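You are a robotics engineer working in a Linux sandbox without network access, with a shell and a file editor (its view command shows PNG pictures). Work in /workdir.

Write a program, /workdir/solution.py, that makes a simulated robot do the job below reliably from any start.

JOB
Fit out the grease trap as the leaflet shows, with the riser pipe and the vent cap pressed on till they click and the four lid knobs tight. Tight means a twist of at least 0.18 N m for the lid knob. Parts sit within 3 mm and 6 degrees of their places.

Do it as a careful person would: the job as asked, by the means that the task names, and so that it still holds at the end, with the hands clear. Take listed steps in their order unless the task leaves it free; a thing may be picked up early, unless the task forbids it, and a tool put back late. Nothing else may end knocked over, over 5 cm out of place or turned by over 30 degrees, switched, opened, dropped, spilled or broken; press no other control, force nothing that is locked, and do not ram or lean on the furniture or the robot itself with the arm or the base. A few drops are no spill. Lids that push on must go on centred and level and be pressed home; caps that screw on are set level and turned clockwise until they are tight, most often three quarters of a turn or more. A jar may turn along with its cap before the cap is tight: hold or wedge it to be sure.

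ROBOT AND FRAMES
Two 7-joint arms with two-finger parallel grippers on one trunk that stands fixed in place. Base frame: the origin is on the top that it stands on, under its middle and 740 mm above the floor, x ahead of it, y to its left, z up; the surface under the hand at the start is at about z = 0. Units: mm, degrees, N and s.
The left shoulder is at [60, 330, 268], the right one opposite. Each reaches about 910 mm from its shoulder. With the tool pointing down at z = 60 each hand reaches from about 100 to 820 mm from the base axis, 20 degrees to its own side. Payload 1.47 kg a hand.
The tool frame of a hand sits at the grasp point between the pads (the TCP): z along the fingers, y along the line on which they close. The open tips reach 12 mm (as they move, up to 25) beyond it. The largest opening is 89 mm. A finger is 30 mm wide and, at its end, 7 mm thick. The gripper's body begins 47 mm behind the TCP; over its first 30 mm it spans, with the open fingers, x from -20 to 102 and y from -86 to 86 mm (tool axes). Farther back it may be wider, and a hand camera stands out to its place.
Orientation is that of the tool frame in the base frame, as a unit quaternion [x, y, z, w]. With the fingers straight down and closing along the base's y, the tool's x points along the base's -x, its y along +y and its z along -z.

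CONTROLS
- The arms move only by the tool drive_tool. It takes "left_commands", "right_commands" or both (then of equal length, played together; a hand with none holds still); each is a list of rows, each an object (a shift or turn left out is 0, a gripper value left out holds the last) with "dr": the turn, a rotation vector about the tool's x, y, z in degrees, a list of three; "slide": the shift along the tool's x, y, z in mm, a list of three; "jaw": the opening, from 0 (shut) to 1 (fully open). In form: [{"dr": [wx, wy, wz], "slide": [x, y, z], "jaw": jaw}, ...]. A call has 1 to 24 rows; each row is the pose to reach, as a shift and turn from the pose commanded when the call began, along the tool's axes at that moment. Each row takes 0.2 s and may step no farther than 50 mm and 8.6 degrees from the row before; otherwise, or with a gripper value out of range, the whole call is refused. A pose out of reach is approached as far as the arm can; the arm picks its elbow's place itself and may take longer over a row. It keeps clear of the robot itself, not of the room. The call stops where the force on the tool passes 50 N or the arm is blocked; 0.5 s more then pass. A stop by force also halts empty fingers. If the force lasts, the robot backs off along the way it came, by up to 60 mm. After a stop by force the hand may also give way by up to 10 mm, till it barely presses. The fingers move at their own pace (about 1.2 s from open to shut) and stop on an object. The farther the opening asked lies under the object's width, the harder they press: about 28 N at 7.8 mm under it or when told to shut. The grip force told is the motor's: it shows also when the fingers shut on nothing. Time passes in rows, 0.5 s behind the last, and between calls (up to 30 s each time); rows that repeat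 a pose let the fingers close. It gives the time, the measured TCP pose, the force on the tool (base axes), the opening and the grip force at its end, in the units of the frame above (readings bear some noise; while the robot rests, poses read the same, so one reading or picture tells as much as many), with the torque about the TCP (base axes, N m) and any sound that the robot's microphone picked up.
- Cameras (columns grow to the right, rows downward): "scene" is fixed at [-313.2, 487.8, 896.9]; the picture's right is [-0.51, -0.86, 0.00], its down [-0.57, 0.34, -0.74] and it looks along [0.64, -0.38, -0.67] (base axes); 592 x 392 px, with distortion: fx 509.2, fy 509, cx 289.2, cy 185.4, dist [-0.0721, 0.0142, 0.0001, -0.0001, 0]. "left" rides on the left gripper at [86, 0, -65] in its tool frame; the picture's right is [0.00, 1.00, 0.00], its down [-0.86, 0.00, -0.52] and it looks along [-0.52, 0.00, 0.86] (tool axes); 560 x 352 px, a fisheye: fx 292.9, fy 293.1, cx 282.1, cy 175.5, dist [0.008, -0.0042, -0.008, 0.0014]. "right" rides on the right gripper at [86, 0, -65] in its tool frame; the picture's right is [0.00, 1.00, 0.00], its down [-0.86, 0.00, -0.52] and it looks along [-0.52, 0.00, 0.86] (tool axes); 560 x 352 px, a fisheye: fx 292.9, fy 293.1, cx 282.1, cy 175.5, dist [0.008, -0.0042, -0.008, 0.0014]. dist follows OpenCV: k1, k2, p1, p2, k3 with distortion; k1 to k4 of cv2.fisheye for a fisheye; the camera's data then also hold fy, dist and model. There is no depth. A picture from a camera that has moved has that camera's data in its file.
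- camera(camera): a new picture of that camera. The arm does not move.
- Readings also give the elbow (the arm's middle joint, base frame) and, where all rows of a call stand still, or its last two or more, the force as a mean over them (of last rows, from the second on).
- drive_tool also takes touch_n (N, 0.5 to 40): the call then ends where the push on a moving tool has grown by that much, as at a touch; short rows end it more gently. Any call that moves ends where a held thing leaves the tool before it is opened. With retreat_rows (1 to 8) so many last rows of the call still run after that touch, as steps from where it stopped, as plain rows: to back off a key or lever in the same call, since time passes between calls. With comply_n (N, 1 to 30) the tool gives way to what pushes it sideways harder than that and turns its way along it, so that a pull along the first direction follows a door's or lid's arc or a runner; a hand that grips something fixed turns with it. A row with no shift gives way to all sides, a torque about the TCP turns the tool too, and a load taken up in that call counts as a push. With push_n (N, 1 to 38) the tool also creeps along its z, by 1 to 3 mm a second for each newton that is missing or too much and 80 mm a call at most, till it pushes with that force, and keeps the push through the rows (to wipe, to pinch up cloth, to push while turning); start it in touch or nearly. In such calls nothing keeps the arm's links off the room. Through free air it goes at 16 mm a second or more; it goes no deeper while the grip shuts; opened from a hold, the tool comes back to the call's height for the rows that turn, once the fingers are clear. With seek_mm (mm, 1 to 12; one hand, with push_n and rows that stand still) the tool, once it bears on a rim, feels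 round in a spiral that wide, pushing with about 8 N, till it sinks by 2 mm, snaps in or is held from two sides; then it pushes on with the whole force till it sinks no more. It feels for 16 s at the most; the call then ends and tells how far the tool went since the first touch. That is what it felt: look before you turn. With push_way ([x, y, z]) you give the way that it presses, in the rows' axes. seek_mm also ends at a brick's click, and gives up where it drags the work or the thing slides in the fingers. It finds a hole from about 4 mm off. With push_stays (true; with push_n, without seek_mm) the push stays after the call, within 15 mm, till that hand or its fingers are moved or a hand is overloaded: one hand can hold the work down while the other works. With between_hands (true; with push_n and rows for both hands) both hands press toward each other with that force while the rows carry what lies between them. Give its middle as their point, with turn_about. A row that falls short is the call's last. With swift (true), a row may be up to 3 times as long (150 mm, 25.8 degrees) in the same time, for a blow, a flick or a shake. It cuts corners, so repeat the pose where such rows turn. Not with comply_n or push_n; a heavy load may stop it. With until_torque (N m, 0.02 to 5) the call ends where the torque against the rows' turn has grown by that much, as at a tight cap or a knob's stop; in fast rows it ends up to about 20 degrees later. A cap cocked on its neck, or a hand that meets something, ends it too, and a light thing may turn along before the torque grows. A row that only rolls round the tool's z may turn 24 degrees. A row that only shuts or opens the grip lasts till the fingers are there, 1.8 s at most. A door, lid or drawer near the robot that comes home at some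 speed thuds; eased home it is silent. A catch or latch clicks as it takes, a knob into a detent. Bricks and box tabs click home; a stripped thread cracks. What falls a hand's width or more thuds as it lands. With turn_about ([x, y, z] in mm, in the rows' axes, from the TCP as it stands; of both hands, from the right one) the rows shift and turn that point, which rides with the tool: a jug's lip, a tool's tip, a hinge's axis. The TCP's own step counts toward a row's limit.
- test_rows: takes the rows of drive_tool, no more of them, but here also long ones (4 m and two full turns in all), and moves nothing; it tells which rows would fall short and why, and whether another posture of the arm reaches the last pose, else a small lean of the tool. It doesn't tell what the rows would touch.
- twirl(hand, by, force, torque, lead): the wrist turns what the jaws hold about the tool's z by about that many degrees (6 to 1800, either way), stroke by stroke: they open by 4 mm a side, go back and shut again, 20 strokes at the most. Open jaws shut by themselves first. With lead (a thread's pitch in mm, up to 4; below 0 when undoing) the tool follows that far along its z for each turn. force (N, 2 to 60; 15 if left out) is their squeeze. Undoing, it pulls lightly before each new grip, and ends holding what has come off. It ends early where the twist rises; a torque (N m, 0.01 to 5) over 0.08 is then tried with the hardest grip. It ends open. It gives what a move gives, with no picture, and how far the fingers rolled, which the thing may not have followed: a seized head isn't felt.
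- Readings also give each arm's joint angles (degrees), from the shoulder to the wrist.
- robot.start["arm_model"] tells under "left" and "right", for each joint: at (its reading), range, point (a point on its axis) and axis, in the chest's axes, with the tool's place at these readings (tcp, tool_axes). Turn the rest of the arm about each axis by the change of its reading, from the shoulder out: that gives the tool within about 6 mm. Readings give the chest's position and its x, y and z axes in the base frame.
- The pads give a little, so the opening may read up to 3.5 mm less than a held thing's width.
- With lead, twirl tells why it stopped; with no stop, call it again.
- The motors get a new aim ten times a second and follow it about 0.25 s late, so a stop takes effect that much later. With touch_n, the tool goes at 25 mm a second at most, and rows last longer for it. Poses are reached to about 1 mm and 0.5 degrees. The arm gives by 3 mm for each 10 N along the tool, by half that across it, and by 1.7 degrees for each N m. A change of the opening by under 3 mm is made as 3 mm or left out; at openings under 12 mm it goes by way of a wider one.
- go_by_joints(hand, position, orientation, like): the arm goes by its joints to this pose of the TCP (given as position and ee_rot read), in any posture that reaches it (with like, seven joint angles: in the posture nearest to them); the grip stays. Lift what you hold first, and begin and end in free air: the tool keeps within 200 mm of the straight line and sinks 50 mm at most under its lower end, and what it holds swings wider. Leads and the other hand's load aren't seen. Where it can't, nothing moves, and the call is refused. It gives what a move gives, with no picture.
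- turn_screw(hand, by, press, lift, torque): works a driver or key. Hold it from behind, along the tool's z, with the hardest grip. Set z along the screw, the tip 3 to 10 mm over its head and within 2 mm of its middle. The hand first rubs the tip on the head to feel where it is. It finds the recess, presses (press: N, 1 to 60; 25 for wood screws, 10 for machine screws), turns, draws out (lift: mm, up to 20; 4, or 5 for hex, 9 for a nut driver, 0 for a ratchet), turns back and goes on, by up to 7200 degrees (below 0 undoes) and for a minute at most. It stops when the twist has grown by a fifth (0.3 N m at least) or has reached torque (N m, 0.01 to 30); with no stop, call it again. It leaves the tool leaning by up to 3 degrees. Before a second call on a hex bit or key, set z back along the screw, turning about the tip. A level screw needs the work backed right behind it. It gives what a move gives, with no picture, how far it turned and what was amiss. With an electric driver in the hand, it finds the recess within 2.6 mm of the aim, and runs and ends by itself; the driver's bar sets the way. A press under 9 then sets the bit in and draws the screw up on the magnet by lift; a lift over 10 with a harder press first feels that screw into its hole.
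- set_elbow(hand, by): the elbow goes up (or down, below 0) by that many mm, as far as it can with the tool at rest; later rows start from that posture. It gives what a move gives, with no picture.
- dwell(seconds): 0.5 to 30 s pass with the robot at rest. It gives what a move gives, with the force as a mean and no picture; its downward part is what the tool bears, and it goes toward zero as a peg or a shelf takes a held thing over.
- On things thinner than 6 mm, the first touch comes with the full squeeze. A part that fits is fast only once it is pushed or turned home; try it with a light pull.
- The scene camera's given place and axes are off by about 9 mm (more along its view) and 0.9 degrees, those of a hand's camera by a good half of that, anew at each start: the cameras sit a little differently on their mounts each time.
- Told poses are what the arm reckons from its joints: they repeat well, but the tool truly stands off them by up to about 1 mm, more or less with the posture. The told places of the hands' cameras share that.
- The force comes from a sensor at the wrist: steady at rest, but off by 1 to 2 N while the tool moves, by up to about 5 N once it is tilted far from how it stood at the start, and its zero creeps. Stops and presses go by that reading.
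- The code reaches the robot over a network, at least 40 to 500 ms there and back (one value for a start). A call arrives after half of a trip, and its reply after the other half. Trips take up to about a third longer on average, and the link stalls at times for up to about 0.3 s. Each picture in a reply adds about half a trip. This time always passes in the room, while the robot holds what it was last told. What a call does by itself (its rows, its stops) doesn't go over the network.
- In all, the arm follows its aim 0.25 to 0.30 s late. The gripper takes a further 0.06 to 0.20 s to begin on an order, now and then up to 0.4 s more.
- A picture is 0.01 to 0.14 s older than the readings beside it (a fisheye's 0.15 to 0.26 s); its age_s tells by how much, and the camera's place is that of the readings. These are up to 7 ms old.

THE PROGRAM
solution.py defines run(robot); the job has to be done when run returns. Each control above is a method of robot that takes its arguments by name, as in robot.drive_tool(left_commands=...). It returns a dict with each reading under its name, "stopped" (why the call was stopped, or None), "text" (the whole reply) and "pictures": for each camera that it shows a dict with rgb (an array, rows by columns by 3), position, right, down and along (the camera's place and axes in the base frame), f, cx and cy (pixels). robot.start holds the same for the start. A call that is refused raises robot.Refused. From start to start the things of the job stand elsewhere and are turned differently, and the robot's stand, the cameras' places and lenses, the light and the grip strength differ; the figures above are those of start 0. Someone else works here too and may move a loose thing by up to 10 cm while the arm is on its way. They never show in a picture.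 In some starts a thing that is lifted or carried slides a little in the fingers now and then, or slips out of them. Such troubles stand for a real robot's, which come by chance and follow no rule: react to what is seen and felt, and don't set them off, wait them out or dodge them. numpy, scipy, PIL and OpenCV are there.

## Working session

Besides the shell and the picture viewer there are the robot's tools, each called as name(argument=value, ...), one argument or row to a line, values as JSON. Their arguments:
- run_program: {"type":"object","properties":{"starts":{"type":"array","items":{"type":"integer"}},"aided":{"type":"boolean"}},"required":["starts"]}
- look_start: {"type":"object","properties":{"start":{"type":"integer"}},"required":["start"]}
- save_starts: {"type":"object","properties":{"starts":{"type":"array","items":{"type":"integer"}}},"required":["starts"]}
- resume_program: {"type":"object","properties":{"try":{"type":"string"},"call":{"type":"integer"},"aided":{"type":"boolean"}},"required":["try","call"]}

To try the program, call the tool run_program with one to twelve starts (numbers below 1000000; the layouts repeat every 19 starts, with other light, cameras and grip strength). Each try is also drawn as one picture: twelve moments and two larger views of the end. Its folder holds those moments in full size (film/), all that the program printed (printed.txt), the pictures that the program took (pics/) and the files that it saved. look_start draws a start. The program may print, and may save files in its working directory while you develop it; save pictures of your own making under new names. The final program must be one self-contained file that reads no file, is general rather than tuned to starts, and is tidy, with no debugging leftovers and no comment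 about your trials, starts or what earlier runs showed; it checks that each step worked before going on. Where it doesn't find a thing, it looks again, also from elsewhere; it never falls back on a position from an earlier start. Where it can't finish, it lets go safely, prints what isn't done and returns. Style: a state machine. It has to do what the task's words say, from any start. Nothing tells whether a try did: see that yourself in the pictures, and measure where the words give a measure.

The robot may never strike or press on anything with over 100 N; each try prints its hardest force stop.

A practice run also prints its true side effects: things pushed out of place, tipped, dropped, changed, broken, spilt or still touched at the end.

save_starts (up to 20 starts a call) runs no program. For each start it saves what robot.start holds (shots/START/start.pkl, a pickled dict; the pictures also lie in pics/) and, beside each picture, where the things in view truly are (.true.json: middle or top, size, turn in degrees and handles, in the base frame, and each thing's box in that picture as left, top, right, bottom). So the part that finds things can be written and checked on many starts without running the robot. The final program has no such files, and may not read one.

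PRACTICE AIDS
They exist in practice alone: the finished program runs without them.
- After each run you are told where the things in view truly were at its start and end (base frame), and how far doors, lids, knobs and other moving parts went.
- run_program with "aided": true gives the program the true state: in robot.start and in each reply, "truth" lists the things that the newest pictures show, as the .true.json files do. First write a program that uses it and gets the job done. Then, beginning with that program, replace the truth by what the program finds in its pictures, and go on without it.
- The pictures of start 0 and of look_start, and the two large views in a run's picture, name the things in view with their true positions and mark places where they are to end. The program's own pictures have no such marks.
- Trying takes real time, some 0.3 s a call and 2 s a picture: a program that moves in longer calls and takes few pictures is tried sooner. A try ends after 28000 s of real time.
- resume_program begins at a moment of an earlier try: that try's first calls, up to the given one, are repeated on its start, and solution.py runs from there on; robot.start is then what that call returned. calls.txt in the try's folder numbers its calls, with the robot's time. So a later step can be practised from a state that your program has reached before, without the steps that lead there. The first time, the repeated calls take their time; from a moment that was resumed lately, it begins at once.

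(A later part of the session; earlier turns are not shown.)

run_program(
  starts=[160,161,162,163,164,165,166,167,168,169,170,171],
  aided=true,
)

```text
start 160: the program ran to its end; ended at 1278 s after 474 calls; force stops 0; side effects: none; picture: runs/047_start160/film.png
truly, at the start (base frame, mm): grease trap tank middle [335.0, -160.0, 67.0], turned -90.0 degrees; inlet baffle middle [397.0, 245.0, 59.0], turned -78.0 degrees; outlet baffle middle [407.0, 196.0, 57.0], turned -78.0 degrees; strainer basket middle [460.0, 112.0, 59.0], turned -175.0 degrees; trap lid middle [328.0, -492.0, 38.0], turned 4.0 degrees; riser pipe middle [327.0, 38.0, 27.0], turned -46.0 degrees; lid knob middle [434.0, 366.0, 10.0], turned 58.0 degrees; lid knob middle [16.0, 128.0, 10.0], turned -112.0 degrees; lid knob middle [259.0, 218.0, 18.0], turned 103.0 degrees; lid knob middle [339.0, 317.0, 10.0], turned -110.0 degrees; vent cap middle [332.0, 116.0, 18.0], turned 7.0 degrees; leaflet middle [612.0, -161.0, 133.0], turned -88.0 degrees; trap parts board middle [355.0, 150.0, 17.0], turned -78.0 degrees
truly, at the end (base frame, mm): grease trap tank middle [335.0, -160.0, 67.0], turned -90.0 degrees; inlet baffle middle [397.0, 245.0, 59.0], turned -78.0 degrees; outlet baffle middle [407.0, 196.0, 57.0], turned -78.0 degrees; strainer basket middle [460.0, 112.0, 59.0], turned -175.0 degrees; trap lid middle [336.0, -161.0, 138.0], turned -90.0 degrees; riser pipe middle [310.0, 64.0, 27.0], turned -45.0 degrees; lid knob middle [434.0, 366.0, 10.0], turned 58.0 degrees; lid knob middle [250.0, -60.0, 131.0], turned 93.0 degrees; lid knob middle [259.0, 218.0, 18.0], turned 103.0 degrees; lid knob middle [339.0, 317.0, 10.0], turned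 -110.0 degrees; vent cap middle [335.0, -251.0, 134.0], turned 58.0 degrees
truly, parts that move: tile snapper lever turns from 0 (shut) to 55 (open) degrees: -0 at the start, -0 to -0 on the way, -0 at the end; snapper wheel stem slides from 0 (shut) to 4 (open) mm: -0 at the start, -0 to -0 on the way, -0 at the end; snapper scoring wheel turns from 0 (shut) to 360 (open) degrees: 0 at the start, 0 to 0 on the way, 0 at the end; snapper scoring carriage slides from 0 (shut) to 270 (open) mm: 0 at the start, 0 to 0 on the way, 0 at the end
DROPPED lid share 0.02 [ 393. -370.  224.]
Setback in INSERT: dropped on purpose
Setback in RECOVER: the lid slipped out of the fingers
DONE lid [([336.0, -161.0, 138.0], -90.0, 0)] setbacks 2 plans 2
DROPPED knob share 0.29 [318.  11. 214.]
Setback in INSERT: dropped on purpose
Setback in RECOVER: the knob slipped out of the fingers
Setback in PICK: the hand met something above the knob
Setback in PICK: the hand met something above the knob
Setback in PICK: the hand met something above the knob
Setback in PICK: the hand met something above the knob
Setback in PICK: the hand met something above the knob
Setback in PICK: the hand met something above the knob
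Setback in PICK: the hand met something above the knob
DONE knob [([434.0, 366.0, 10.0], 58.0, 0), ([250.0, -60.0, 131.0], 93.0, 0), ([259.0, 218.0, 18.0], 103.0, 0), ([339.0, 317.0, 10.0], -110.0, 0)] setbacks 9 plans 11
DROPPED cap share 0.23 [394. -84. 230.]
Setback in INSERT: dropped on purpose
Setback in RECOVER: the cap slipped out of the fingers
DONE cap [([335.0, -251.0, 134.0], 58.0, 0)] setbacks 2 plans 2
The grease trap is fitted out.

start 161: the program ran to its end; ended at 807 s after 337 calls; force stops 0; side effects: none; picture: runs/047_start161/film.png
truly, at the start (base frame, mm): grease trap tank middle [335.0, -160.0, 67.0], turned -90.0 degrees; inlet baffle middle [397.0, 245.0, 59.0], turned -78.0 degrees; outlet baffle middle [407.0, 196.0, 57.0], turned -78.0 degrees; strainer basket middle [430.0, 109.0, 59.0], turned -78.0 degrees; trap lid middle [305.0, -492.0, 38.0], turned 14.0 degrees; riser pipe middle [278.0, 347.0, 19.0], turned 121.0 degrees; lid knob middle [347.0, 66.0, 18.0], turned 55.0 degrees; lid knob middle [154.0, 237.0, 10.0], turned 99.0 degrees; lid knob middle [562.0, 232.0, 10.0], turned -53.0 degrees; lid knob middle [178.0, 30.0, 10.0], turned -1.0 degrees; vent cap middle [297.0, 147.0, 18.0], turned -78.0 degrees; trap parts board middle [355.0, 150.0, 17.0], turned -78.0 degrees; leaflet middle [606.0, -183.0, 133.0], turned -90.0 degrees
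truly, at the end (base frame, mm): grease trap tank middle [335.0, -160.0, 67.0], turned -90.0 degrees; inlet baffle middle [397.0, 245.0, 59.0], turned -78.0 degrees; outlet baffle middle [407.0, 196.0, 57.0], turned -78.0 degrees; strainer basket middle [430.0, 109.0, 59.0], turned -78.0 degrees; trap lid middle [336.0, -160.0, 138.0], turned -90.0 degrees; riser pipe middle [278.0, 347.0, 19.0], turned 121.0 degrees; lid knob middle [347.0, 66.0, 18.0], turned 55.0 degrees; lid knob middle [250.0, -60.0, 131.0], turned -16.0 degrees; lid knob middle [562.0, 232.0, 10.0], turned -53.0 degrees; lid knob middle [178.0, 30.0, 10.0], turned -1.0 degrees; vent cap middle [335.0, -250.0, 135.0], turned -132.0 degrees
truly, parts that move: snapper scoring carriage slides from 0 (shut) to 270 (open) mm: -0 at the start, -0 to -0 on the way, -0 at the end; tile snapper lever turns from 0 (shut) to 55 (open) degrees: -0 at the start, -0 to -0 on the way, -0 at the end
DROPPED lid share 0.94 [291. -68. 224.]
Setback in INSERT: dropped on purpose
Setback in RECOVER: the lid slipped out of the fingers
DONE lid [([336.0, -160.0, 138.0], -90.0, 0)] setbacks 2 plans 2
Setback in PICK: the knob is no longer where it was
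DROPPED knob share 0.63 [248. -64. 228.]
Setback in INSERT: dropped on purpose
Setback in RECOVER: the knob slipped out of the fingers
DONE knob [([347.0, 66.0, 18.0], 55.0, 0), ([250.0, -60.0, 131.0], -16.0, 0), ([562.0, 232.0, 10.0], -53.0, 0), ([178.0, 30.0, 10.0], -1.0, 0)] setbacks 3 plans 4
DROPPED cap share 0.34 [ 388. -104.  238.]
Setback in INSERT: dropped on purpose
Setback in RECOVER: the cap slipped out of the fingers
DONE cap [([335.0, -250.0, 135.0], -132.0, 0)] setbacks 2 plans 2
The grease trap is fitted out.

start 162: the program ran to its end; ended at 1404 s after 631 calls; force stops 0; side effects: none; picture: runs/047_start162/film.png
truly, at the start (base frame, mm): grease trap tank middle [335.0, -60.0, 67.0], turned -90.0 degrees; inlet baffle middle [397.0, 345.0, 59.0], turned -78.0 degrees; outlet baffle middle [407.0, 296.0, 57.0], turned -78.0 degrees; strainer basket middle [431.0, 209.0, 59.0], turned -78.0 degrees; trap lid middle [399.0, -404.0, 38.0], turned -1.0 degrees; riser pipe middle [278.0, 149.0, 27.0], turned 1.0 degrees; lid knob middle [160.0, 355.0, 13.0], turned -134.0 degrees; lid knob middle [368.0, 459.0, 10.0], turned -179.0 degrees; lid knob middle [161.0, 102.0, 10.0], turned -102.0 degrees; lid knob middle [470.0, 153.0, 18.0], turned -64.0 degrees; vent cap middle [335.0, 230.0, 18.0], turned -88.0 degrees; leaflet middle [603.0, -60.0, 133.0], turned -90.0 degrees; trap parts board middle [356.0, 250.0, 17.0], turned -78.0 degrees
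truly, at the end (base frame, mm): grease trap tank middle [335.0, -60.0, 67.0], turned -90.0 degrees; inlet baffle middle [397.0, 345.0, 59.0], turned -78.0 degrees; outlet baffle middle [407.0, 296.0, 57.0], turned -78.0 degrees; strainer basket middle [431.0, 209.0, 59.0], turned -78.0 degrees; trap lid middle [335.0, -60.0, 138.0], turned -90.0 degrees; riser pipe middle [276.0, 147.0, 27.0], turned 2.0 degrees; lid knob middle [234.0, -26.0, 10.0], turned -32.0 degrees; lid knob middle [368.0, 459.0, 10.0], turned -179.0 degrees; lid knob middle [161.0, 102.0, 10.0], turned -102.0 degrees; lid knob middle [470.0, 153.0, 18.0], turned -64.0 degrees; vent cap middle [334.0, -150.0, 134.0], turned -86.0 degrees
truly, parts that move: tile snapper lever turns from 0 (shut) to 55 (open) degrees: -0 at the start, -0 to -0 on the way, -0 at the end; green trial tile slides from 0 (shut) to 4 (open) mm: 0 at the start, 0 to 0 on the way, 0 at the end; snapper wheel stem slides from 0 (shut) to 4 (open) mm: -0 at the start, -0 to -0 on the way, -0 at the end; cream trial tile slides from 0 (shut) to 4 (open) mm: 0 at the start, 0 to 0 on the way, 0 at the end; snapper scoring carriage slides from 0 (shut) to 270 (open) mm: 0 at the start, 0 to 0 on the way, 0 at the end
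DROPPED lid share 0.87 [306.  18. 222.]
Setback in INSERT: dropped on purpose
Setback in RECOVER: the lid slipped out of the fingers
DONE lid [([336.0, -61.0, 138.0], -90.0, 0)] setbacks 2 plans 2
DROPPED knob share 0.67 [ 216. -103.  182.]
Setback in INSERT: dropped on purpose
Setback in RECOVER: the knob slipped out of the fingers
Setback in LOCATE: the knob is nowhere to be seen
Setback in PLAN: no hand can take the knob as it lies
Setback in PLAN: no hand can take the knob as it lies
Setback in PLAN: no hand can take the knob as it lies
Setback in PLAN: no hand can take the knob as it lies
Setback in PLAN: no hand can take the knob as it lies
Setback in PLAN: no hand can take the knob as it lies
GAVE UP knob [([234.0, -26.0, 10.0], -32.0, 0), ([368.0, 459.0, 10.0], -179.0, 0), ([161.0, 102.0, 10.0], -102.0, 0), ([470.0, 153.0, 18.0], -64.0, 0)]
DONE knob [([234.0, -26.0, 10.0], -32.0, 0), ([368.0, 459.0, 10.0], -179.0, 0), ([161.0, 102.0, 10.0], -102.0, 0), ([470.0, 153.0, 18.0], -64.0, 0)] setbacks 11 plans 7
Setback in PICK: the cap slipped out of the fingers
DROPPED cap share 0.01 [395.  96. 216.]
Setback in INSERT: dropped on purpose
Setback in RECOVER: the cap slipped out of the fingers
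DONE cap [([334.0, -150.0, 134.0], -86.0, 0)] setbacks 3 plans 3
The grease trap is fitted out.

start 163: the program ran to its end; ended at 1149 s after 405 calls; force stops 0; side effects: none; picture: runs/047_start163/film.png
truly, at the start (base frame, mm): grease trap tank middle [335.0, -210.0, 67.0], turned -90.0 degrees; inlet baffle middle [397.0, 195.0, 59.0], turned -78.0 degrees; outlet baffle middle [407.0, 146.0, 57.0], turned -78.0 degrees; strainer basket middle [430.0, 59.0, 59.0], turned -78.0 degrees; trap lid middle [297.0, -555.0, 38.0], turned -172.0 degrees; riser pipe middle [96.0, -65.0, 19.0], turned 99.0 degrees; lid knob middle [463.0, -67.0, 10.0], turned -26.0 degrees; lid knob middle [497.0, 279.0, 10.0], turned -15.0 degrees; lid knob middle [187.0, 253.0, 10.0], turned -10.0 degrees; lid knob middle [105.0, 174.0, 10.0], turned -178.0 degrees; vent cap middle [305.0, 60.0, 18.0], turned -90.0 degrees; trap parts board middle [355.0, 100.0, 17.0], turned -78.0 degrees; leaflet middle [603.0, -210.0, 133.0], turned -90.0 degrees
truly, at the end (base frame, mm): grease trap tank middle [335.0, -210.0, 67.0], turned -90.0 degrees; inlet baffle middle [396.0, 195.0, 59.0], turned -78.0 degrees; outlet baffle middle [407.0, 146.0, 57.0], turned -78.0 degrees; strainer basket middle [430.0, 59.0, 59.0], turned -78.0 degrees; trap lid middle [336.0, -210.0, 138.0], turned -90.0 degrees; riser pipe middle [96.0, -65.0, 19.0], turned 99.0 degrees; lid knob middle [463.0, -67.0, 10.0], turned -26.0 degrees; lid knob middle [497.0, 279.0, 10.0], turned -15.0 degrees; lid knob middle [187.0, 253.0, 10.0], turned -10.0 degrees; lid knob middle [420.0, -310.0, 131.0], turned 124.0 degrees; vent cap middle [429.0, -138.0, 10.0], turned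 38.0 degrees
DROPPED lid share 0.41 [ 383. -295.  224.]
Setback in INSERT: dropped on purpose
Setback in RECOVER: the lid slipped out of the fingers
DONE lid [([336.0, -210.0, 138.0], -90.0, 0)] setbacks 2 plans 2
DROPPED knob share 0.14 [284.  98. 216.]
Setback in INSERT: dropped on purpose
Setback in RECOVER: the knob slipped out of the fingers
Setback in PICK: the fingers did not get the knob properly
DONE knob [([463.0, -67.0, 10.0], -26.0, 0), ([497.0, 279.0, 10.0], -15.0, 0), ([187.0, 253.0, 10.0], -10.0, 0), ([420.0, -310.0, 131.0], 124.0, 0)] setbacks 3 plans 4
DROPPED cap share 0.79 [ 324. -356.  224.]
Setback in INSERT: dropped on purpose
Setback in RECOVER: the cap slipped out of the fingers
Setback in PLAN: no hand can take the cap as it lies
Setback in PLAN: no hand can take the cap as it lies
Setback in PLAN: no hand can take the cap as it lies
Setback in PLAN: no hand can take the cap as it lies
Setback in PLAN: no hand can take the cap as it lies
Setback in PLAN: no hand can take the cap as it lies
Setback in PLAN: no hand can take the cap as it lies
Setback in PLAN: no hand can take the cap as it lies
Setback in PLAN: no hand can take the cap as it lies
GAVE UP cap [([429.0, -138.0, 10.0], 38.0, 180)]
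DONE cap [([429.0, -138.0, 10.0], 38.0, 180)] setbacks 11 plans 12
The grease trap is fitted out.

start 164: the program ran to its end; ended at 862 s after 322 calls; force stops 0; side effects: none; picture: runs/047_start164/film.png
truly, at the start (base frame, mm): grease trap tank middle [310.0, -92.0, 67.0], turned 179.0 degrees; inlet baffle middle [397.0, 345.0, 59.0], turned -78.0 degrees; outlet baffle middle [407.0, 296.0, 57.0], turned -78.0 degrees; strainer basket middle [431.0, 209.0, 59.0], turned -78.0 degrees; trap lid middle [332.0, -424.0, 38.0], turned -174.0 degrees; riser pipe middle [271.0, 298.0, 27.0], turned -49.0 degrees; lid knob middle [206.0, 309.0, 18.0], turned -70.0 degrees; lid knob middle [433.0, 76.0, 10.0], turned 161.0 degrees; lid knob middle [348.0, 72.0, 10.0], turned 2.0 degrees; lid knob middle [373.0, 445.0, 10.0], turned -100.0 degrees; vent cap middle [297.0, 247.0, 18.0], turned -78.0 degrees; leaflet middle [603.0, -60.0, 133.0], turned -90.0 degrees; trap parts board middle [356.0, 250.0, 17.0], turned -78.0 degrees; trap lid board middle [363.0, -419.0, 9.0], turned -90.0 degrees
truly, at the end (base frame, mm): grease trap tank middle [310.0, -91.0, 67.0], turned 179.0 degrees; inlet baffle middle [397.0, 345.0, 59.0], turned -78.0 degrees; outlet baffle middle [407.0, 296.0, 57.0], turned -78.0 degrees; strainer basket middle [431.0, 209.0, 59.0], turned -78.0 degrees; trap lid middle [309.0, -92.0, 138.0], turned 179.0 degrees; riser pipe middle [271.0, 298.0, 27.0], turned -49.0 degrees; lid knob middle [211.0, -5.0, 131.0], turned -92.0 degrees; lid knob middle [433.0, 76.0, 10.0], turned 161.0 degrees; lid knob middle [348.0, 72.0, 10.0], turned 2.0 degrees; lid knob middle [373.0, 445.0, 10.0], turned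 -100.0 degrees; vent cap middle [219.0, -91.0, 134.0], turned 109.0 degrees
truly, parts that move: tile snapper lever turns from 0 (shut) to 55 (open) degrees: -0 at the start, -0 to -0 on the way, -0 at the end
DROPPED lid share 0.45 [ 355. -134.  226.]
Setback in INSERT: dropped on purpose
Setback in RECOVER: the lid slipped out of the fingers
DONE lid [([309.0, -92.0, 138.0], 179.0, 0)] setbacks 2 plans 2
DROPPED knob share 0.94 [211.  -4. 215.]
Setback in INSERT: dropped on purpose
Setback in RECOVER: the knob slipped out of the fingers
Setback in PICK: the knob does not come up freely
DONE knob [([211.0, -5.0, 131.0], -92.0, 0), ([433.0, 76.0, 10.0], 161.0, 0), ([348.0, 72.0, 10.0], 2.0, 0), ([373.0, 445.0, 10.0], -100.0, 0)] setbacks 3 plans 3
DROPPED cap share 0.45 [255. -32. 231.]
Setback in INSERT: dropped on purpose
Setback in RECOVER: the cap slipped out of the fingers
DONE cap [([219.0, -91.0, 134.0], 109.0, 0)] setbacks 2 plans 2
The grease trap is fitted out.

start 165: the program ran to its end; ended at 970 s after 408 calls; force stops 0; side effects: none; picture: runs/047_start165/film.png
truly, at the start (base frame, mm): grease trap tank middle [295.0, 131.0, 67.0], turned 175.0 degrees; inlet baffle middle [397.0, 545.0, 59.0], turned -78.0 degrees; outlet baffle middle [407.0, 496.0, 57.0], turned -78.0 degrees; strainer basket middle [410.0, 367.0, 59.0], turned 108.0 degrees; trap lid middle [320.0, -157.0, 38.0], turned 14.0 degrees; riser pipe middle [340.0, 655.0, 19.0], turned 132.0 degrees; lid knob middle [79.0, 542.0, 10.0], turned 55.0 degrees; lid knob middle [73.0, 246.0, 10.0], turned 23.0 degrees; lid knob middle [279.0, 508.0, 18.0], turned -23.0 degrees; lid knob middle [309.0, 336.0, 18.0], turned -103.0 degrees; vent cap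 middle [303.0, 389.0, 18.0], turned -85.0 degrees; leaflet middle [603.0, 140.0, 133.0], turned -90.0 degrees; trap lid board middle [320.0, -157.0, 9.0], turned -76.0 degrees
truly, at the end (base frame, mm): grease trap tank middle [295.0, 131.0, 67.0], turned 174.0 degrees; inlet baffle middle [397.0, 545.0, 59.0], turned -78.0 degrees; outlet baffle middle [407.0, 496.0, 57.0], turned -78.0 degrees; strainer basket middle [593.0, 550.0, 51.0], turned 0.0 degrees; trap lid middle [295.0, 130.0, 138.0], turned 174.0 degrees; riser pipe middle [340.0, 655.0, 19.0], turned 132.0 degrees; lid knob middle [386.0, 37.0, 131.0], turned 178.0 degrees; lid knob middle [73.0, 246.0, 10.0], turned 23.0 degrees; lid knob middle [279.0, 508.0, 18.0], turned -23.0 degrees; lid knob middle [220.0, -1.0, 10.0], turned -149.0 degrees; vent cap middle [205.0, 139.0, 134.0], turned 170.0 degrees
truly, parts that move: green trial tile slides from 0 (shut) to 4 (open) mm: 0 at the start, 0 to 0 on the way, 0 at the end; tile snapper lever turns from 0 (shut) to 55 (open) degrees: -0 at the start, -0 to -0 on the way, -0 at the end; cream trial tile slides from 0 (shut) to 4 (open) mm: 0 at the start, 0 to 0 on the way, 0 at the end
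DROPPED lid share 0.88 [262. 216. 234.]
Setback in INSERT: dropped on purpose
Setback in RECOVER: the lid slipped out of the fingers
DONE lid [([295.0, 130.0, 138.0], 174.0, 0)] setbacks 2 plans 2
DROPPED knob share 0.48 [401. 375. 214.]
Setback in INSERT: dropped on purpose
Setback in RECOVER: the knob slipped out of the fingers
DONE knob [([386.0, 37.0, 131.0], 177.0, 0), ([73.0, 246.0, 10.0], 23.0, 0), ([279.0, 508.0, 18.0], -23.0, 0), ([309.0, 336.0, 18.0], -103.0, 0)] setbacks 2 plans 2
DROPPED cap share 0.35 [272. 167. 213.]
Setback in INSERT: dropped on purpose
Setback in RECOVER: the cap slipped out of the fingers
Setback in PICK: the cap is no longer where it was
DONE cap [([205.0, 139.0, 134.0], 170.0, 0)] setbacks 3 plans 6
The grease trap is fitted out.

start 166: the program ran to its end; ended at 839 s after 437 calls; force stops 0; side effects: none; picture: runs/047_start166/film.png
truly, at the start (base frame, mm): grease trap tank middle [335.0, -10.0, 67.0], turned -90.0 degrees; inlet baffle middle [394.0, 398.0, 59.0], turned -79.0 degrees; outlet baffle middle [404.0, 349.0, 57.0], turned -79.0 degrees; strainer basket middle [475.0, 283.0, 59.0], turned -88.0 degrees; trap lid middle [295.0, -374.0, 38.0], turned -171.0 degrees; riser pipe middle [305.0, 207.0, 27.0], turned -88.0 degrees; lid knob middle [455.0, 526.0, 10.0], turned -25.0 degrees; lid knob middle [251.0, 182.0, 18.0], turned 99.0 degrees; lid knob middle [157.0, 468.0, 10.0], turned 97.0 degrees; lid knob middle [250.0, 389.0, 18.0], turned -177.0 degrees; vent cap middle [287.0, 295.0, 18.0], turned -156.0 degrees; leaflet middle [612.0, -11.0, 133.0], turned -88.0 degrees; trap parts board middle [352.0, 303.0, 17.0], turned -79.0 degrees
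truly, at the end (base frame, mm): grease trap tank middle [335.0, -10.0, 67.0], turned -90.0 degrees; inlet baffle middle [394.0, 398.0, 59.0], turned -79.0 degrees; outlet baffle middle [404.0, 349.0, 57.0], turned -79.0 degrees; strainer basket middle [475.0, 283.0, 59.0], turned -88.0 degrees; trap lid middle [335.0, -11.0, 138.0], turned -90.0 degrees; lid knob middle [250.0, -110.0, 135.0], turned -155.0 degrees; vent cap middle [335.0, -101.0, 134.0], turned -141.0 degrees
truly, parts that move: tile snapper lever turns from 0 (shut) to 55 (open) degrees: -0 at the start, -0 to -0 on the way, -0 at the end; green trial tile slides from 0 (shut) to 4 (open) mm: 0 at the start, 0 to 0 on the way, 0 at the end
DROPPED lid share 0.16 [ 396. -212.  244.]
Setback in INSERT: dropped on purpose
Setback in RECOVER: the lid slipped out of the fingers
DONE lid [([334.0, -10.0, 138.0], -90.0, 0)] setbacks 2 plans 2
DROPPED knob share 0.99 [ 238. -109.  218.]
Setback in INSERT: dropped on purpose
Setback in RECOVER: the knob slipped out of the fingers
Setback in PICK: the knob does not come up freely
Setback in PLAN: no hand can take the knob as it lies
Setback in PLAN: no hand can take the knob as it lies
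Setback in PLAN: no hand can take the knob as it lies
Setback in PLAN: no hand can take the knob as it lies
Setback in PLAN: no hand can take the knob as it lies
Setback in PLAN: no hand can take the knob as it lies
Setback in PLAN: no hand can take the knob as it lies
Setback in PLAN: no hand can take the knob as it lies
GAVE UP knob [([455.0, 526.0, 10.0], -25.0, 0), ([251.0, 182.0, 18.0], 99.0, 0), ([250.0, -110.0, 135.0], -155.0, 0), ([250.0, 389.0, 18.0], -177.0, 0)]
DONE knob [([455.0, 526.0, 10.0], -25.0, 0), ([251.0, 182.0, 18.0], 99.0, 0), ([250.0, -110.0, 135.0], -155.0, 0), ([250.0, 389.0, 18.0], -177.0, 0)] setbacks 11 plans 10
DROPPED cap share 0.54 [366. -47. 255.]
Setback in INSERT: dropped on purpose
Setback in RECOVER: the cap slipped out of the fingers
DONE cap [([335.0, -101.0, 134.0], -141.0, 0)] setbacks 2 plans 3
The grease trap is fitted out.

start 167: the program ran to its end; ended at 1137 s after 536 calls; force stops 0; side effects: none; picture: runs/047_start167/film.png
truly, at the start (base frame, mm): grease trap tank middle [335.0, -160.0, 67.0], turned -90.0 degrees; inlet baffle middle [397.0, 245.0, 59.0], turned -78.0 degrees; outlet baffle middle [407.0, 196.0, 57.0], turned -78.0 degrees; strainer basket middle [430.0, 109.0, 59.0], turned -78.0 degrees; trap lid middle [313.0, -496.0, 38.0], turned -4.0 degrees; riser pipe middle [316.0, 23.0, 27.0], turned -163.0 degrees; lid knob middle [336.0, 364.0, 10.0], turned -114.0 degrees; lid knob middle [194.0, 216.0, 18.0], turned 143.0 degrees; lid knob middle [42.0, 199.0, 10.0], turned 56.0 degrees; lid knob middle [283.0, 356.0, 10.0], turned -131.0 degrees; vent cap middle [297.0, 147.0, 18.0], turned -78.0 degrees; trap parts board middle [355.0, 150.0, 17.0], turned -78.0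 degrees; leaflet middle [605.0, -172.0, 133.0], turned -91.0 degrees
truly, at the end (base frame, mm): grease trap tank middle [335.0, -160.0, 67.0], turned -90.0 degrees; inlet baffle middle [398.0, 245.0, 59.0], turned -78.0 degrees; outlet baffle middle [409.0, 196.0, 57.0], turned -78.0 degrees; strainer basket middle [432.0, 109.0, 59.0], turned -78.0 degrees; trap lid middle [335.0, -161.0, 138.0], turned -90.0 degrees; riser pipe middle [318.0, 23.0, 27.0], turned -163.0 degrees; lid knob middle [336.0, 364.0, 10.0], turned -114.0 degrees; lid knob middle [196.0, 215.0, 18.0], turned 143.0 degrees; lid knob middle [399.0, -240.0, 134.0], turned -172.0 degrees; lid knob middle [283.0, 356.0, 10.0], turned -131.0 degrees; vent cap middle [468.0, -211.0, 10.0], turned -132.0 degrees
truly, parts that move: tile snapper lever turns from 0 (shut) to 55 (open) degrees: -0 at the start, -0 to -0 on the way, -0 at the end; snapper wheel stem slides from 0 (shut) to 4 (open) mm: -0 at the start, -0 to -0 on the way, -0 at the end; snapper scoring wheel turns from 0 (shut) to 360 (open) degrees: -0 at the start, -0 to -0 on the way, -0 at the end
DROPPED lid share 0.36 [ 388. -262.  224.]
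Setback in INSERT: dropped on purpose
Setback in RECOVER: the lid slipped out of the fingers
DONE lid [([335.0, -161.0, 138.0], -90.0, 0)] setbacks 2 plans 2
DROPPED knob share 0.52 [251. -25. 231.]
Setback in INSERT: dropped on purpose
Setback in RECOVER: the knob slipped out of the fingers
Setback in SCREW: the knob is not in its place
Setback in PLAN: no hand can take the knob as it lies
Setback in PLAN: no hand can take the knob as it lies
Setback in PLAN: no hand can take the knob as it lies
Setback in PLAN: no hand can take the knob as it lies
Setback in PLAN: no hand can take the knob as it lies
Setback in PLAN: no hand can take the knob as it lies
Setback in PLAN: no hand can take the knob as it lies
Setback in PLAN: no hand can take the knob as it lies
GAVE UP knob [([336.0, 364.0, 10.0], -114.0, 0), ([196.0, 215.0, 18.0], 143.0, 0), ([399.0, -240.0, 134.0], -170.0, 90), ([283.0, 356.0, 10.0], -131.0, 0)]
DONE knob [([336.0, 364.0, 10.0], -114.0, 0), ([196.0, 215.0, 18.0], 143.0, 0), ([399.0, -240.0, 134.0], -170.0, 90), ([283.0, 356.0, 10.0], -131.0, 0)] setbacks 11 plans 13
DROPPED cap share 0.86 [ 314. -314.  228.]
Setback in INSERT: dropped on purpose
Setback in RECOVER: the cap slipped out of the fingers
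Setback in PLAN: no hand can take the cap as it lies
Setback in PLAN: no hand can take the cap as it lies
Setback in PLAN: no hand can take the cap as it lies
Setback in PLAN: no hand can take the cap as it lies
Setback in PLAN: no hand can take the cap as it lies
Setback in PLAN: no hand can take the cap as it lies
Setback in PLAN: no hand can take the cap as it lies
Setback in PLAN: no hand can take the cap as it lies
Setback in PLAN: no hand can take the cap as it lies
GAVE UP cap [([468.0, -211.0, 10.0], -132.0, 180)]
DONE cap [([468.0, -211.0, 10.0], -132.0, 180)] setbacks 11 plans 10
The grease trap is fitted out.

start 168: the program ran to its end; ended at 813 s after 333 calls; force stops 0; side effects: none; picture: runs/047_start168/film.png
truly, at the start (base frame, mm): grease trap tank middle [285.0, -210.0, 67.0], turned -90.0 degrees; inlet baffle middle [346.0, 195.0, 59.0], turned -78.0 degrees; outlet baffle middle [357.0, 146.0, 57.0], turned -78.0 degrees; strainer basket middle [380.0, 59.0, 59.0], turned -78.0 degrees; trap lid middle [235.0, -556.0, 38.0], turned -166.0 degrees; riser pipe middle [217.0, 277.0, 19.0], turned -43.0 degrees; lid knob middle [359.0, 297.0, 10.0], turned -157.0 degrees; lid knob middle [94.0, 236.0, 10.0], turned 111.0 degrees; lid knob middle [262.0, -28.0, 18.0], turned -132.0 degrees; lid knob middle [135.0, -68.0, 10.0], turned 12.0 degrees; vent cap middle [273.0, 73.0, 18.0], turned -160.0 degrees; leaflet middle [553.0, -210.0, 133.0], turned -90.0 degrees; trap parts board middle [305.0, 100.0, 17.0], turned -78.0 degrees; trap lid board middle [265.0, -541.0, 9.0], turned -80.0 degrees; snapper wheel stem middle [878.0, -325.0, 169.0], slid to -0.0 (shut 0.0, open 4.0); snapper scoring wheel middle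 [878.0, -325.0, 154.0], turned to -0.0 degrees (shut 0.0, open 360.0)
truly, at the end (base frame, mm): grease trap tank middle [285.0, -210.0, 67.0], turned -90.0 degrees; inlet baffle middle [346.0, 195.0, 59.0], turned -78.0 degrees; outlet baffle middle [357.0, 146.0, 57.0], turned -78.0 degrees; strainer basket middle [380.0, 59.0, 59.0], turned -78.0 degrees; trap lid middle [286.0, -211.0, 138.0], turned -90.0 degrees; riser pipe middle [217.0, 277.0, 19.0], turned -43.0 degrees; lid knob middle [359.0, 297.0, 10.0], turned -157.0 degrees; lid knob middle [370.0, -310.0, 131.0], turned -24.0 degrees; lid knob middle [262.0, -28.0, 18.0], turned -132.0 degrees; lid knob middle [135.0, -68.0, 10.0], turned 12.0 degrees; vent cap middle [286.0, -301.0, 134.0], turned -20.0 degrees; orange work t-shirt middle [262.0, -818.0, 44.0], its own corners (two of the hem, then the upper outer ends) [[270.0, -912.0, 3.0], [244.0, -808.0, 2.0], [391.0, -899.0, 12.0], [203.0, -887.0, 1.0]], the middle of its top edge [294.0, -708.0, 5.0], 12% lying open
truly, parts that move: snapper wheel stem slides from 0 (shut) to 4 (open) mm: -0 at the start, -0 to -0 on the way, -0 at the end; snapper scoring wheel turns from 0 (shut) to 360 (open) degrees: -0 at the start, -0 to -0 on the way, -0 at the end; tile snapper lever turns from 0 (shut) to 55 (open) degrees: -0 at the start, -0 to -0 on the way, -0 at the end
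DROPPED lid share 1.07 [ 285. -210.  224.]
Setback in INSERT: dropped on purpose
Setback in RECOVER: the lid slipped out of the fingers
DONE lid [([286.0, -211.0, 138.0], -90.0, 0)] setbacks 2 plans 2
DROPPED knob share 0.18 [267. 110. 225.]
Setback in INSERT: dropped on purpose
Setback in RECOVER: the knob slipped out of the fingers
DONE knob [([359.0, 297.0, 10.0], -157.0, 0), ([370.0, -310.0, 131.0], -24.0, 0), ([262.0, -28.0, 18.0], -132.0, 0), ([135.0, -68.0, 10.0], 12.0, 0)] setbacks 2 plans 2
DROPPED cap share 0.89 [ 275. -325.  232.]
Setback in INSERT: dropped on purpose
Setback in RECOVER: the cap slipped out of the fingers
DONE cap [([286.0, -301.0, 134.0], -20.0, 0)] setbacks 2 plans 3
The grease trap is fitted out.

start 169: the program ran to its end; ended at 1748 s after 885 calls; force stops 0; side effects: none; picture: runs/047_start169/film.png
truly, at the start (base frame, mm): grease trap tank middle [287.0, -54.0, 67.0], turned -8.0 degrees; inlet baffle middle [397.0, 345.0, 59.0], turned -78.0 degrees; outlet baffle middle [407.0, 296.0, 57.0], turned -78.0 degrees; strainer basket middle [431.0, 209.0, 59.0], turned -78.0 degrees; trap lid middle [369.0, -355.0, 38.0], turned -173.0 degrees; riser pipe middle [501.0, 451.0, 19.0], turned -158.0 degrees; lid knob middle [336.0, 164.0, 18.0], turned -19.0 degrees; lid knob middle [261.0, 356.0, 18.0], turned 72.0 degrees; lid knob middle [121.0, 116.0, 10.0], turned -26.0 degrees; lid knob middle [258.0, 303.0, 18.0], turned -70.0 degrees; vent cap middle [297.0, 247.0, 18.0], turned -78.0 degrees; leaflet middle [603.0, -60.0, 133.0], turned -90.0 degrees; trap lid board middle [328.0, -335.0, 9.0], turned -85.0 degrees; trap parts board middle [356.0, 250.0, 17.0], turned -78.0 degrees
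truly, at the end (base frame, mm): grease trap tank middle [287.0, -54.0, 67.0], turned -8.0 degrees; inlet baffle middle [397.0, 345.0, 59.0], turned -78.0 degrees; outlet baffle middle [407.0, 296.0, 57.0], turned -78.0 degrees; strainer basket middle [431.0, 209.0, 59.0], turned -78.0 degrees; trap lid middle [288.0, -54.0, 138.0], turned -8.0 degrees; riser pipe middle [501.0, 451.0, 19.0], turned -158.0 degrees; lid knob middle [336.0, 164.0, 18.0], turned -19.0 degrees; lid knob middle [261.0, 356.0, 18.0], turned 72.0 degrees; lid knob middle [323.0, -141.0, 133.0], turned 7.0 degrees; lid knob middle [258.0, 303.0, 18.0], turned -70.0 degrees; vent cap middle [377.0, -66.0, 134.0], turned -123.0 degrees
truly, parts that move: tile snapper lever turns from 0 (shut) to 55 (open) degrees: -0 at the start, -0 to -0 on the way, -0 at the end; green trial tile slides from 0 (shut) to 4 (open) mm: 0 at the start, 0 to 0 on the way, 0 at the end; snapper wheel stem slides from 0 (shut) to 4 (open) mm: -0 at the start, -0 to -0 on the way, -0 at the end; snapper scoring wheel turns from 0 (shut) to 360 (open) degrees: -0 at the start, -0 to -0 on the way, -0 at the end; cream trial tile slides from 0 (shut) to 4 (open) mm: 0 at the start, 0 to 0 on the way, 0 at the end; snapper scoring carriage slides from 0 (shut) to 270 (open) mm: 0 at the start, 0 to 0 on the way, 0 at the end
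DROPPED lid share 0.40 [ 348. -108.  224.]
Setback in INSERT: dropped on purpose
Setback in RECOVER: the lid slipped out of the fingers
DONE lid [([287.0, -54.0, 138.0], -8.0, 0)] setbacks 2 plans 2
DROPPED knob share 0.72 [ 395. -170.  220.]
Setback in INSERT: dropped on purpose
Setback in RECOVER: the knob slipped out of the fingers
Setback in LOCATE: the knob is nowhere to be seen
Setback in LOCATE: the knob is nowhere to be seen
Setback in LOCATE: the knob is nowhere to be seen
GAVE UP knob [([336.0, 164.0, 18.0], -19.0, 0), ([261.0, 356.0, 18.0], 72.0, 0), ([322.0, -141.0, 133.0], 7.0, 55), ([258.0, 303.0, 18.0], -70.0, 0)]
DONE knob [([336.0, 164.0, 18.0], -19.0, 0), ([261.0, 356.0, 18.0], 72.0, 0), ([322.0, -141.0, 133.0], 7.0, 55), ([258.0, 303.0, 18.0], -70.0, 0)] setbacks 11 plans 1
DROPPED cap share 0.75 [ 379. -119.  226.]
Setback in INSERT: dropped on purpose
Setback in RECOVER: the cap slipped out of the fingers
DONE cap [([377.0, -66.0, 134.0], -123.0, 0)] setbacks 2 plans 3
The grease trap is fitted out.

start 170: the program ran to its end; ended at 1256 s after 449 calls; force stops 0; side effects: none; picture: runs/047_start170/film.png
truly, at the start (base frame, mm): grease trap tank middle [335.0, -160.0, 67.0], turned -90.0 degrees; inlet baffle middle [396.0, 245.0, 59.0], turned -78.0 degrees; outlet baffle middle [407.0, 196.0, 57.0], turned -78.0 degrees; strainer basket middle [430.0, 109.0, 59.0], turned -78.0 degrees; trap lid middle [345.0, -491.0, 38.0], turned 109.0 degrees; riser pipe middle [249.0, 52.0, 27.0], turned 151.0 degrees; lid knob middle [126.0, -2.0, 10.0], turned -157.0 degrees; lid knob middle [271.0, 196.0, 18.0], turned -34.0 degrees; lid knob middle [429.0, 378.0, 10.0], turned -48.0 degrees; lid knob middle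 [243.0, 250.0, 18.0], turned 100.0 degrees; vent cap middle [321.0, 106.0, 18.0], turned 126.0 degrees; leaflet middle [603.0, -160.0, 133.0], turned -90.0 degrees; trap parts board middle [355.0, 150.0, 17.0], turned -78.0 degrees
truly, at the end (base frame, mm): grease trap tank middle [335.0, -160.0, 67.0], turned -90.0 degrees; inlet baffle middle [396.0, 245.0, 59.0], turned -78.0 degrees; outlet baffle middle [407.0, 196.0, 57.0], turned -78.0 degrees; strainer basket middle [430.0, 109.0, 59.0], turned -78.0 degrees; trap lid middle [335.0, -160.0, 138.0], turned -90.0 degrees; riser pipe middle [160.0, -216.0, 26.0], turned 14.0 degrees; lid knob middle [126.0, -2.0, 10.0], turned -157.0 degrees; lid knob middle [271.0, 196.0, 18.0], turned -34.0 degrees; lid knob middle [429.0, 378.0, 10.0], turned -48.0 degrees; lid knob middle [420.0, -260.0, 131.0], turned -59.0 degrees; vent cap middle [335.0, -250.0, 134.0], turned -69.0 degrees
truly, parts that move: snapper scoring carriage slides from 0 (shut) to 270 (open) mm: 0 at the start, 0 to 0 on the way, 0 at the end; tile snapper lever turns from 0 (shut) to 55 (open) degrees: -0 at the start, -0 to -0 on the way, -0 at the end
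DROPPED lid share 0.94 [282. -72. 224.]
Setback in INSERT: dropped on purpose
Setback in RECOVER: the lid slipped out of the fingers
DONE lid [([335.0, -160.0, 138.0], -90.0, 0)] setbacks 2 plans 2
DROPPED knob share 0.32 [256.  21. 261.]
Setback in INSERT: dropped on purpose
Setback in RECOVER: the knob slipped out of the fingers
Setback in PICK: the right hand was stopped on its way down: the pose is out of reach
DROPPED cap share 0.99 [568. 216. 214.]
Setback in SET_DOWN: dropped on purpose
Setback in RECOVER: the cap slipped out of the fingers
Setback in PICK: the knob is no longer where it was
DONE knob [] setbacks 6 plans 8
DONE cap [([335.0, -250.0, 134.0], -69.0, 0)] setbacks 0 plans 2
The grease trap is fitted out.

start 171: the program ran to its end; ended at 790 s after 366 calls; force stops 0; side effects: none; picture: runs/047_start171/film.png
truly, at the start (base frame, mm): grease trap tank middle [335.0, -60.0, 67.0], turned -90.0 degrees; inlet baffle middle [396.0, 345.0, 59.0], turned -78.0 degrees; outlet baffle middle [407.0, 296.0, 57.0], turned -78.0 degrees; strainer basket middle [430.0, 209.0, 59.0], turned -78.0 degrees; trap lid middle [319.0, -395.0, 38.0], turned -131.0 degrees; riser pipe middle [317.0, 165.0, 34.0], turned -78.0 degrees; lid knob middle [512.0, 418.0, 10.0], turned 38.0 degrees; lid knob middle [236.0, 443.0, 10.0], turned -21.0 degrees; lid knob middle [199.0, 313.0, 18.0], turned -61.0 degrees; lid knob middle [467.0, 81.0, 10.0], turned 60.0 degrees; vent cap middle [305.0, 222.0, 18.0], turned 53.0 degrees; trap parts board middle [355.0, 250.0, 17.0], turned -78.0 degrees; leaflet middle [603.0, -60.0, 133.0], turned -90.0 degrees
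truly, at the end (base frame, mm): grease trap tank middle [335.0, -60.0, 67.0], turned -90.0 degrees; inlet baffle middle [396.0, 345.0, 59.0], turned -78.0 degrees; outlet baffle middle [407.0, 296.0, 57.0], turned -78.0 degrees; strainer basket middle [430.0, 209.0, 59.0], turned -78.0 degrees; trap lid middle [335.0, -60.0, 138.0], turned -90.0 degrees; riser pipe middle [317.0, 165.0, 34.0], turned -78.0 degrees; lid knob middle [512.0, 418.0, 10.0], turned 38.0 degrees; lid knob middle [264.0, 31.0, 134.0], turned 141.0 degrees; lid knob middle [199.0, 313.0, 18.0], turned -61.0 degrees; lid knob middle [467.0, 81.0, 10.0], turned 60.0 degrees; vent cap middle [335.0, -150.0, 134.0], turned 2.0 degrees
truly, parts that move: tile snapper lever turns from 0 (shut) to 55 (open) degrees: -0 at the start, -0 to -0 on the way, -0 at the end
down: stopped in row 2 (right hand): the force on the tool changed by as much as was asked; the commanded pose now lies on the row's line, as far along as the tool got
Setback in SCREW: the right hand was stopped on its way down: stopped in row 2 (right hand): the force on the tool changed by as much as was asked; the commanded pose now lies on the row's line, as far along as the tool got
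Setback in SCREW: the right hand was stopped on its way down: stopped in row 2 (right hand): the force on the tool changed by as much as was asked; the commanded pose now lies on the row's line, as far along as the tool got
Setback in SCREW: the right hand was stopped on its way down: stopped in row 2 (right hand): the force on the tool changed by as much as was asked; the commanded pose now lies on the row's line, as far along as the tool got
Setback in SCREW: the right hand was stopped on its way down: stopped in row 2 (right hand): the force on the tool changed by as much as was asked; the commanded pose now lies on the row's line, as far along as the tool got
Setback in SCREW: the right hand was stopped on its way down: stopped in row 2 (right hand): the force on the tool changed by as much as was asked; the commanded pose now lies on the row's line, as far along as the tool got
Setback in SCREW: the right hand was stopped on its way down: stopped in row 2 (right hand): the force on the tool changed by as much as was asked; the commanded pose now lies on the row's line, as far along as the tool got
Setback in SCREW: the right hand was stopped on its way down: stopped in row 2 (right hand): the force on the tool changed by as much as was asked; the commanded pose now lies on the row's line, as far along as the tool got
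Setback in SCREW: the right hand was stopped on its way down: stopped in row 2 (right hand): the force on the tool changed by as much as was asked; the commanded pose now lies on the row's line, as far along as the tool got
GAVE UP knob [([512.0, 418.0, 10.0], 38.0, 0), ([263.0, 38.0, 134.0], 137.0, 93), ([199.0, 313.0, 18.0], -61.0, 0), ([467.0, 81.0, 10.0], 60.0, 0)]
DONE knob [([512.0, 418.0, 10.0], 38.0, 0), ([263.0, 38.0, 134.0], 137.0, 93), ([199.0, 313.0, 18.0], -61.0, 0), ([467.0, 81.0, 10.0], 60.0, 0)] setbacks 11 plans 3
DROPPED cap share 0.51 [366. -99. 246.]
Setback in INSERT: dropped on purpose
Setback in RECOVER: the cap slipped out of the fingers
DONE cap [([335.0, -150.0, 134.0], 2.0, 0)] setbacks 2 plans 2
The grease trap is fitted out.
```

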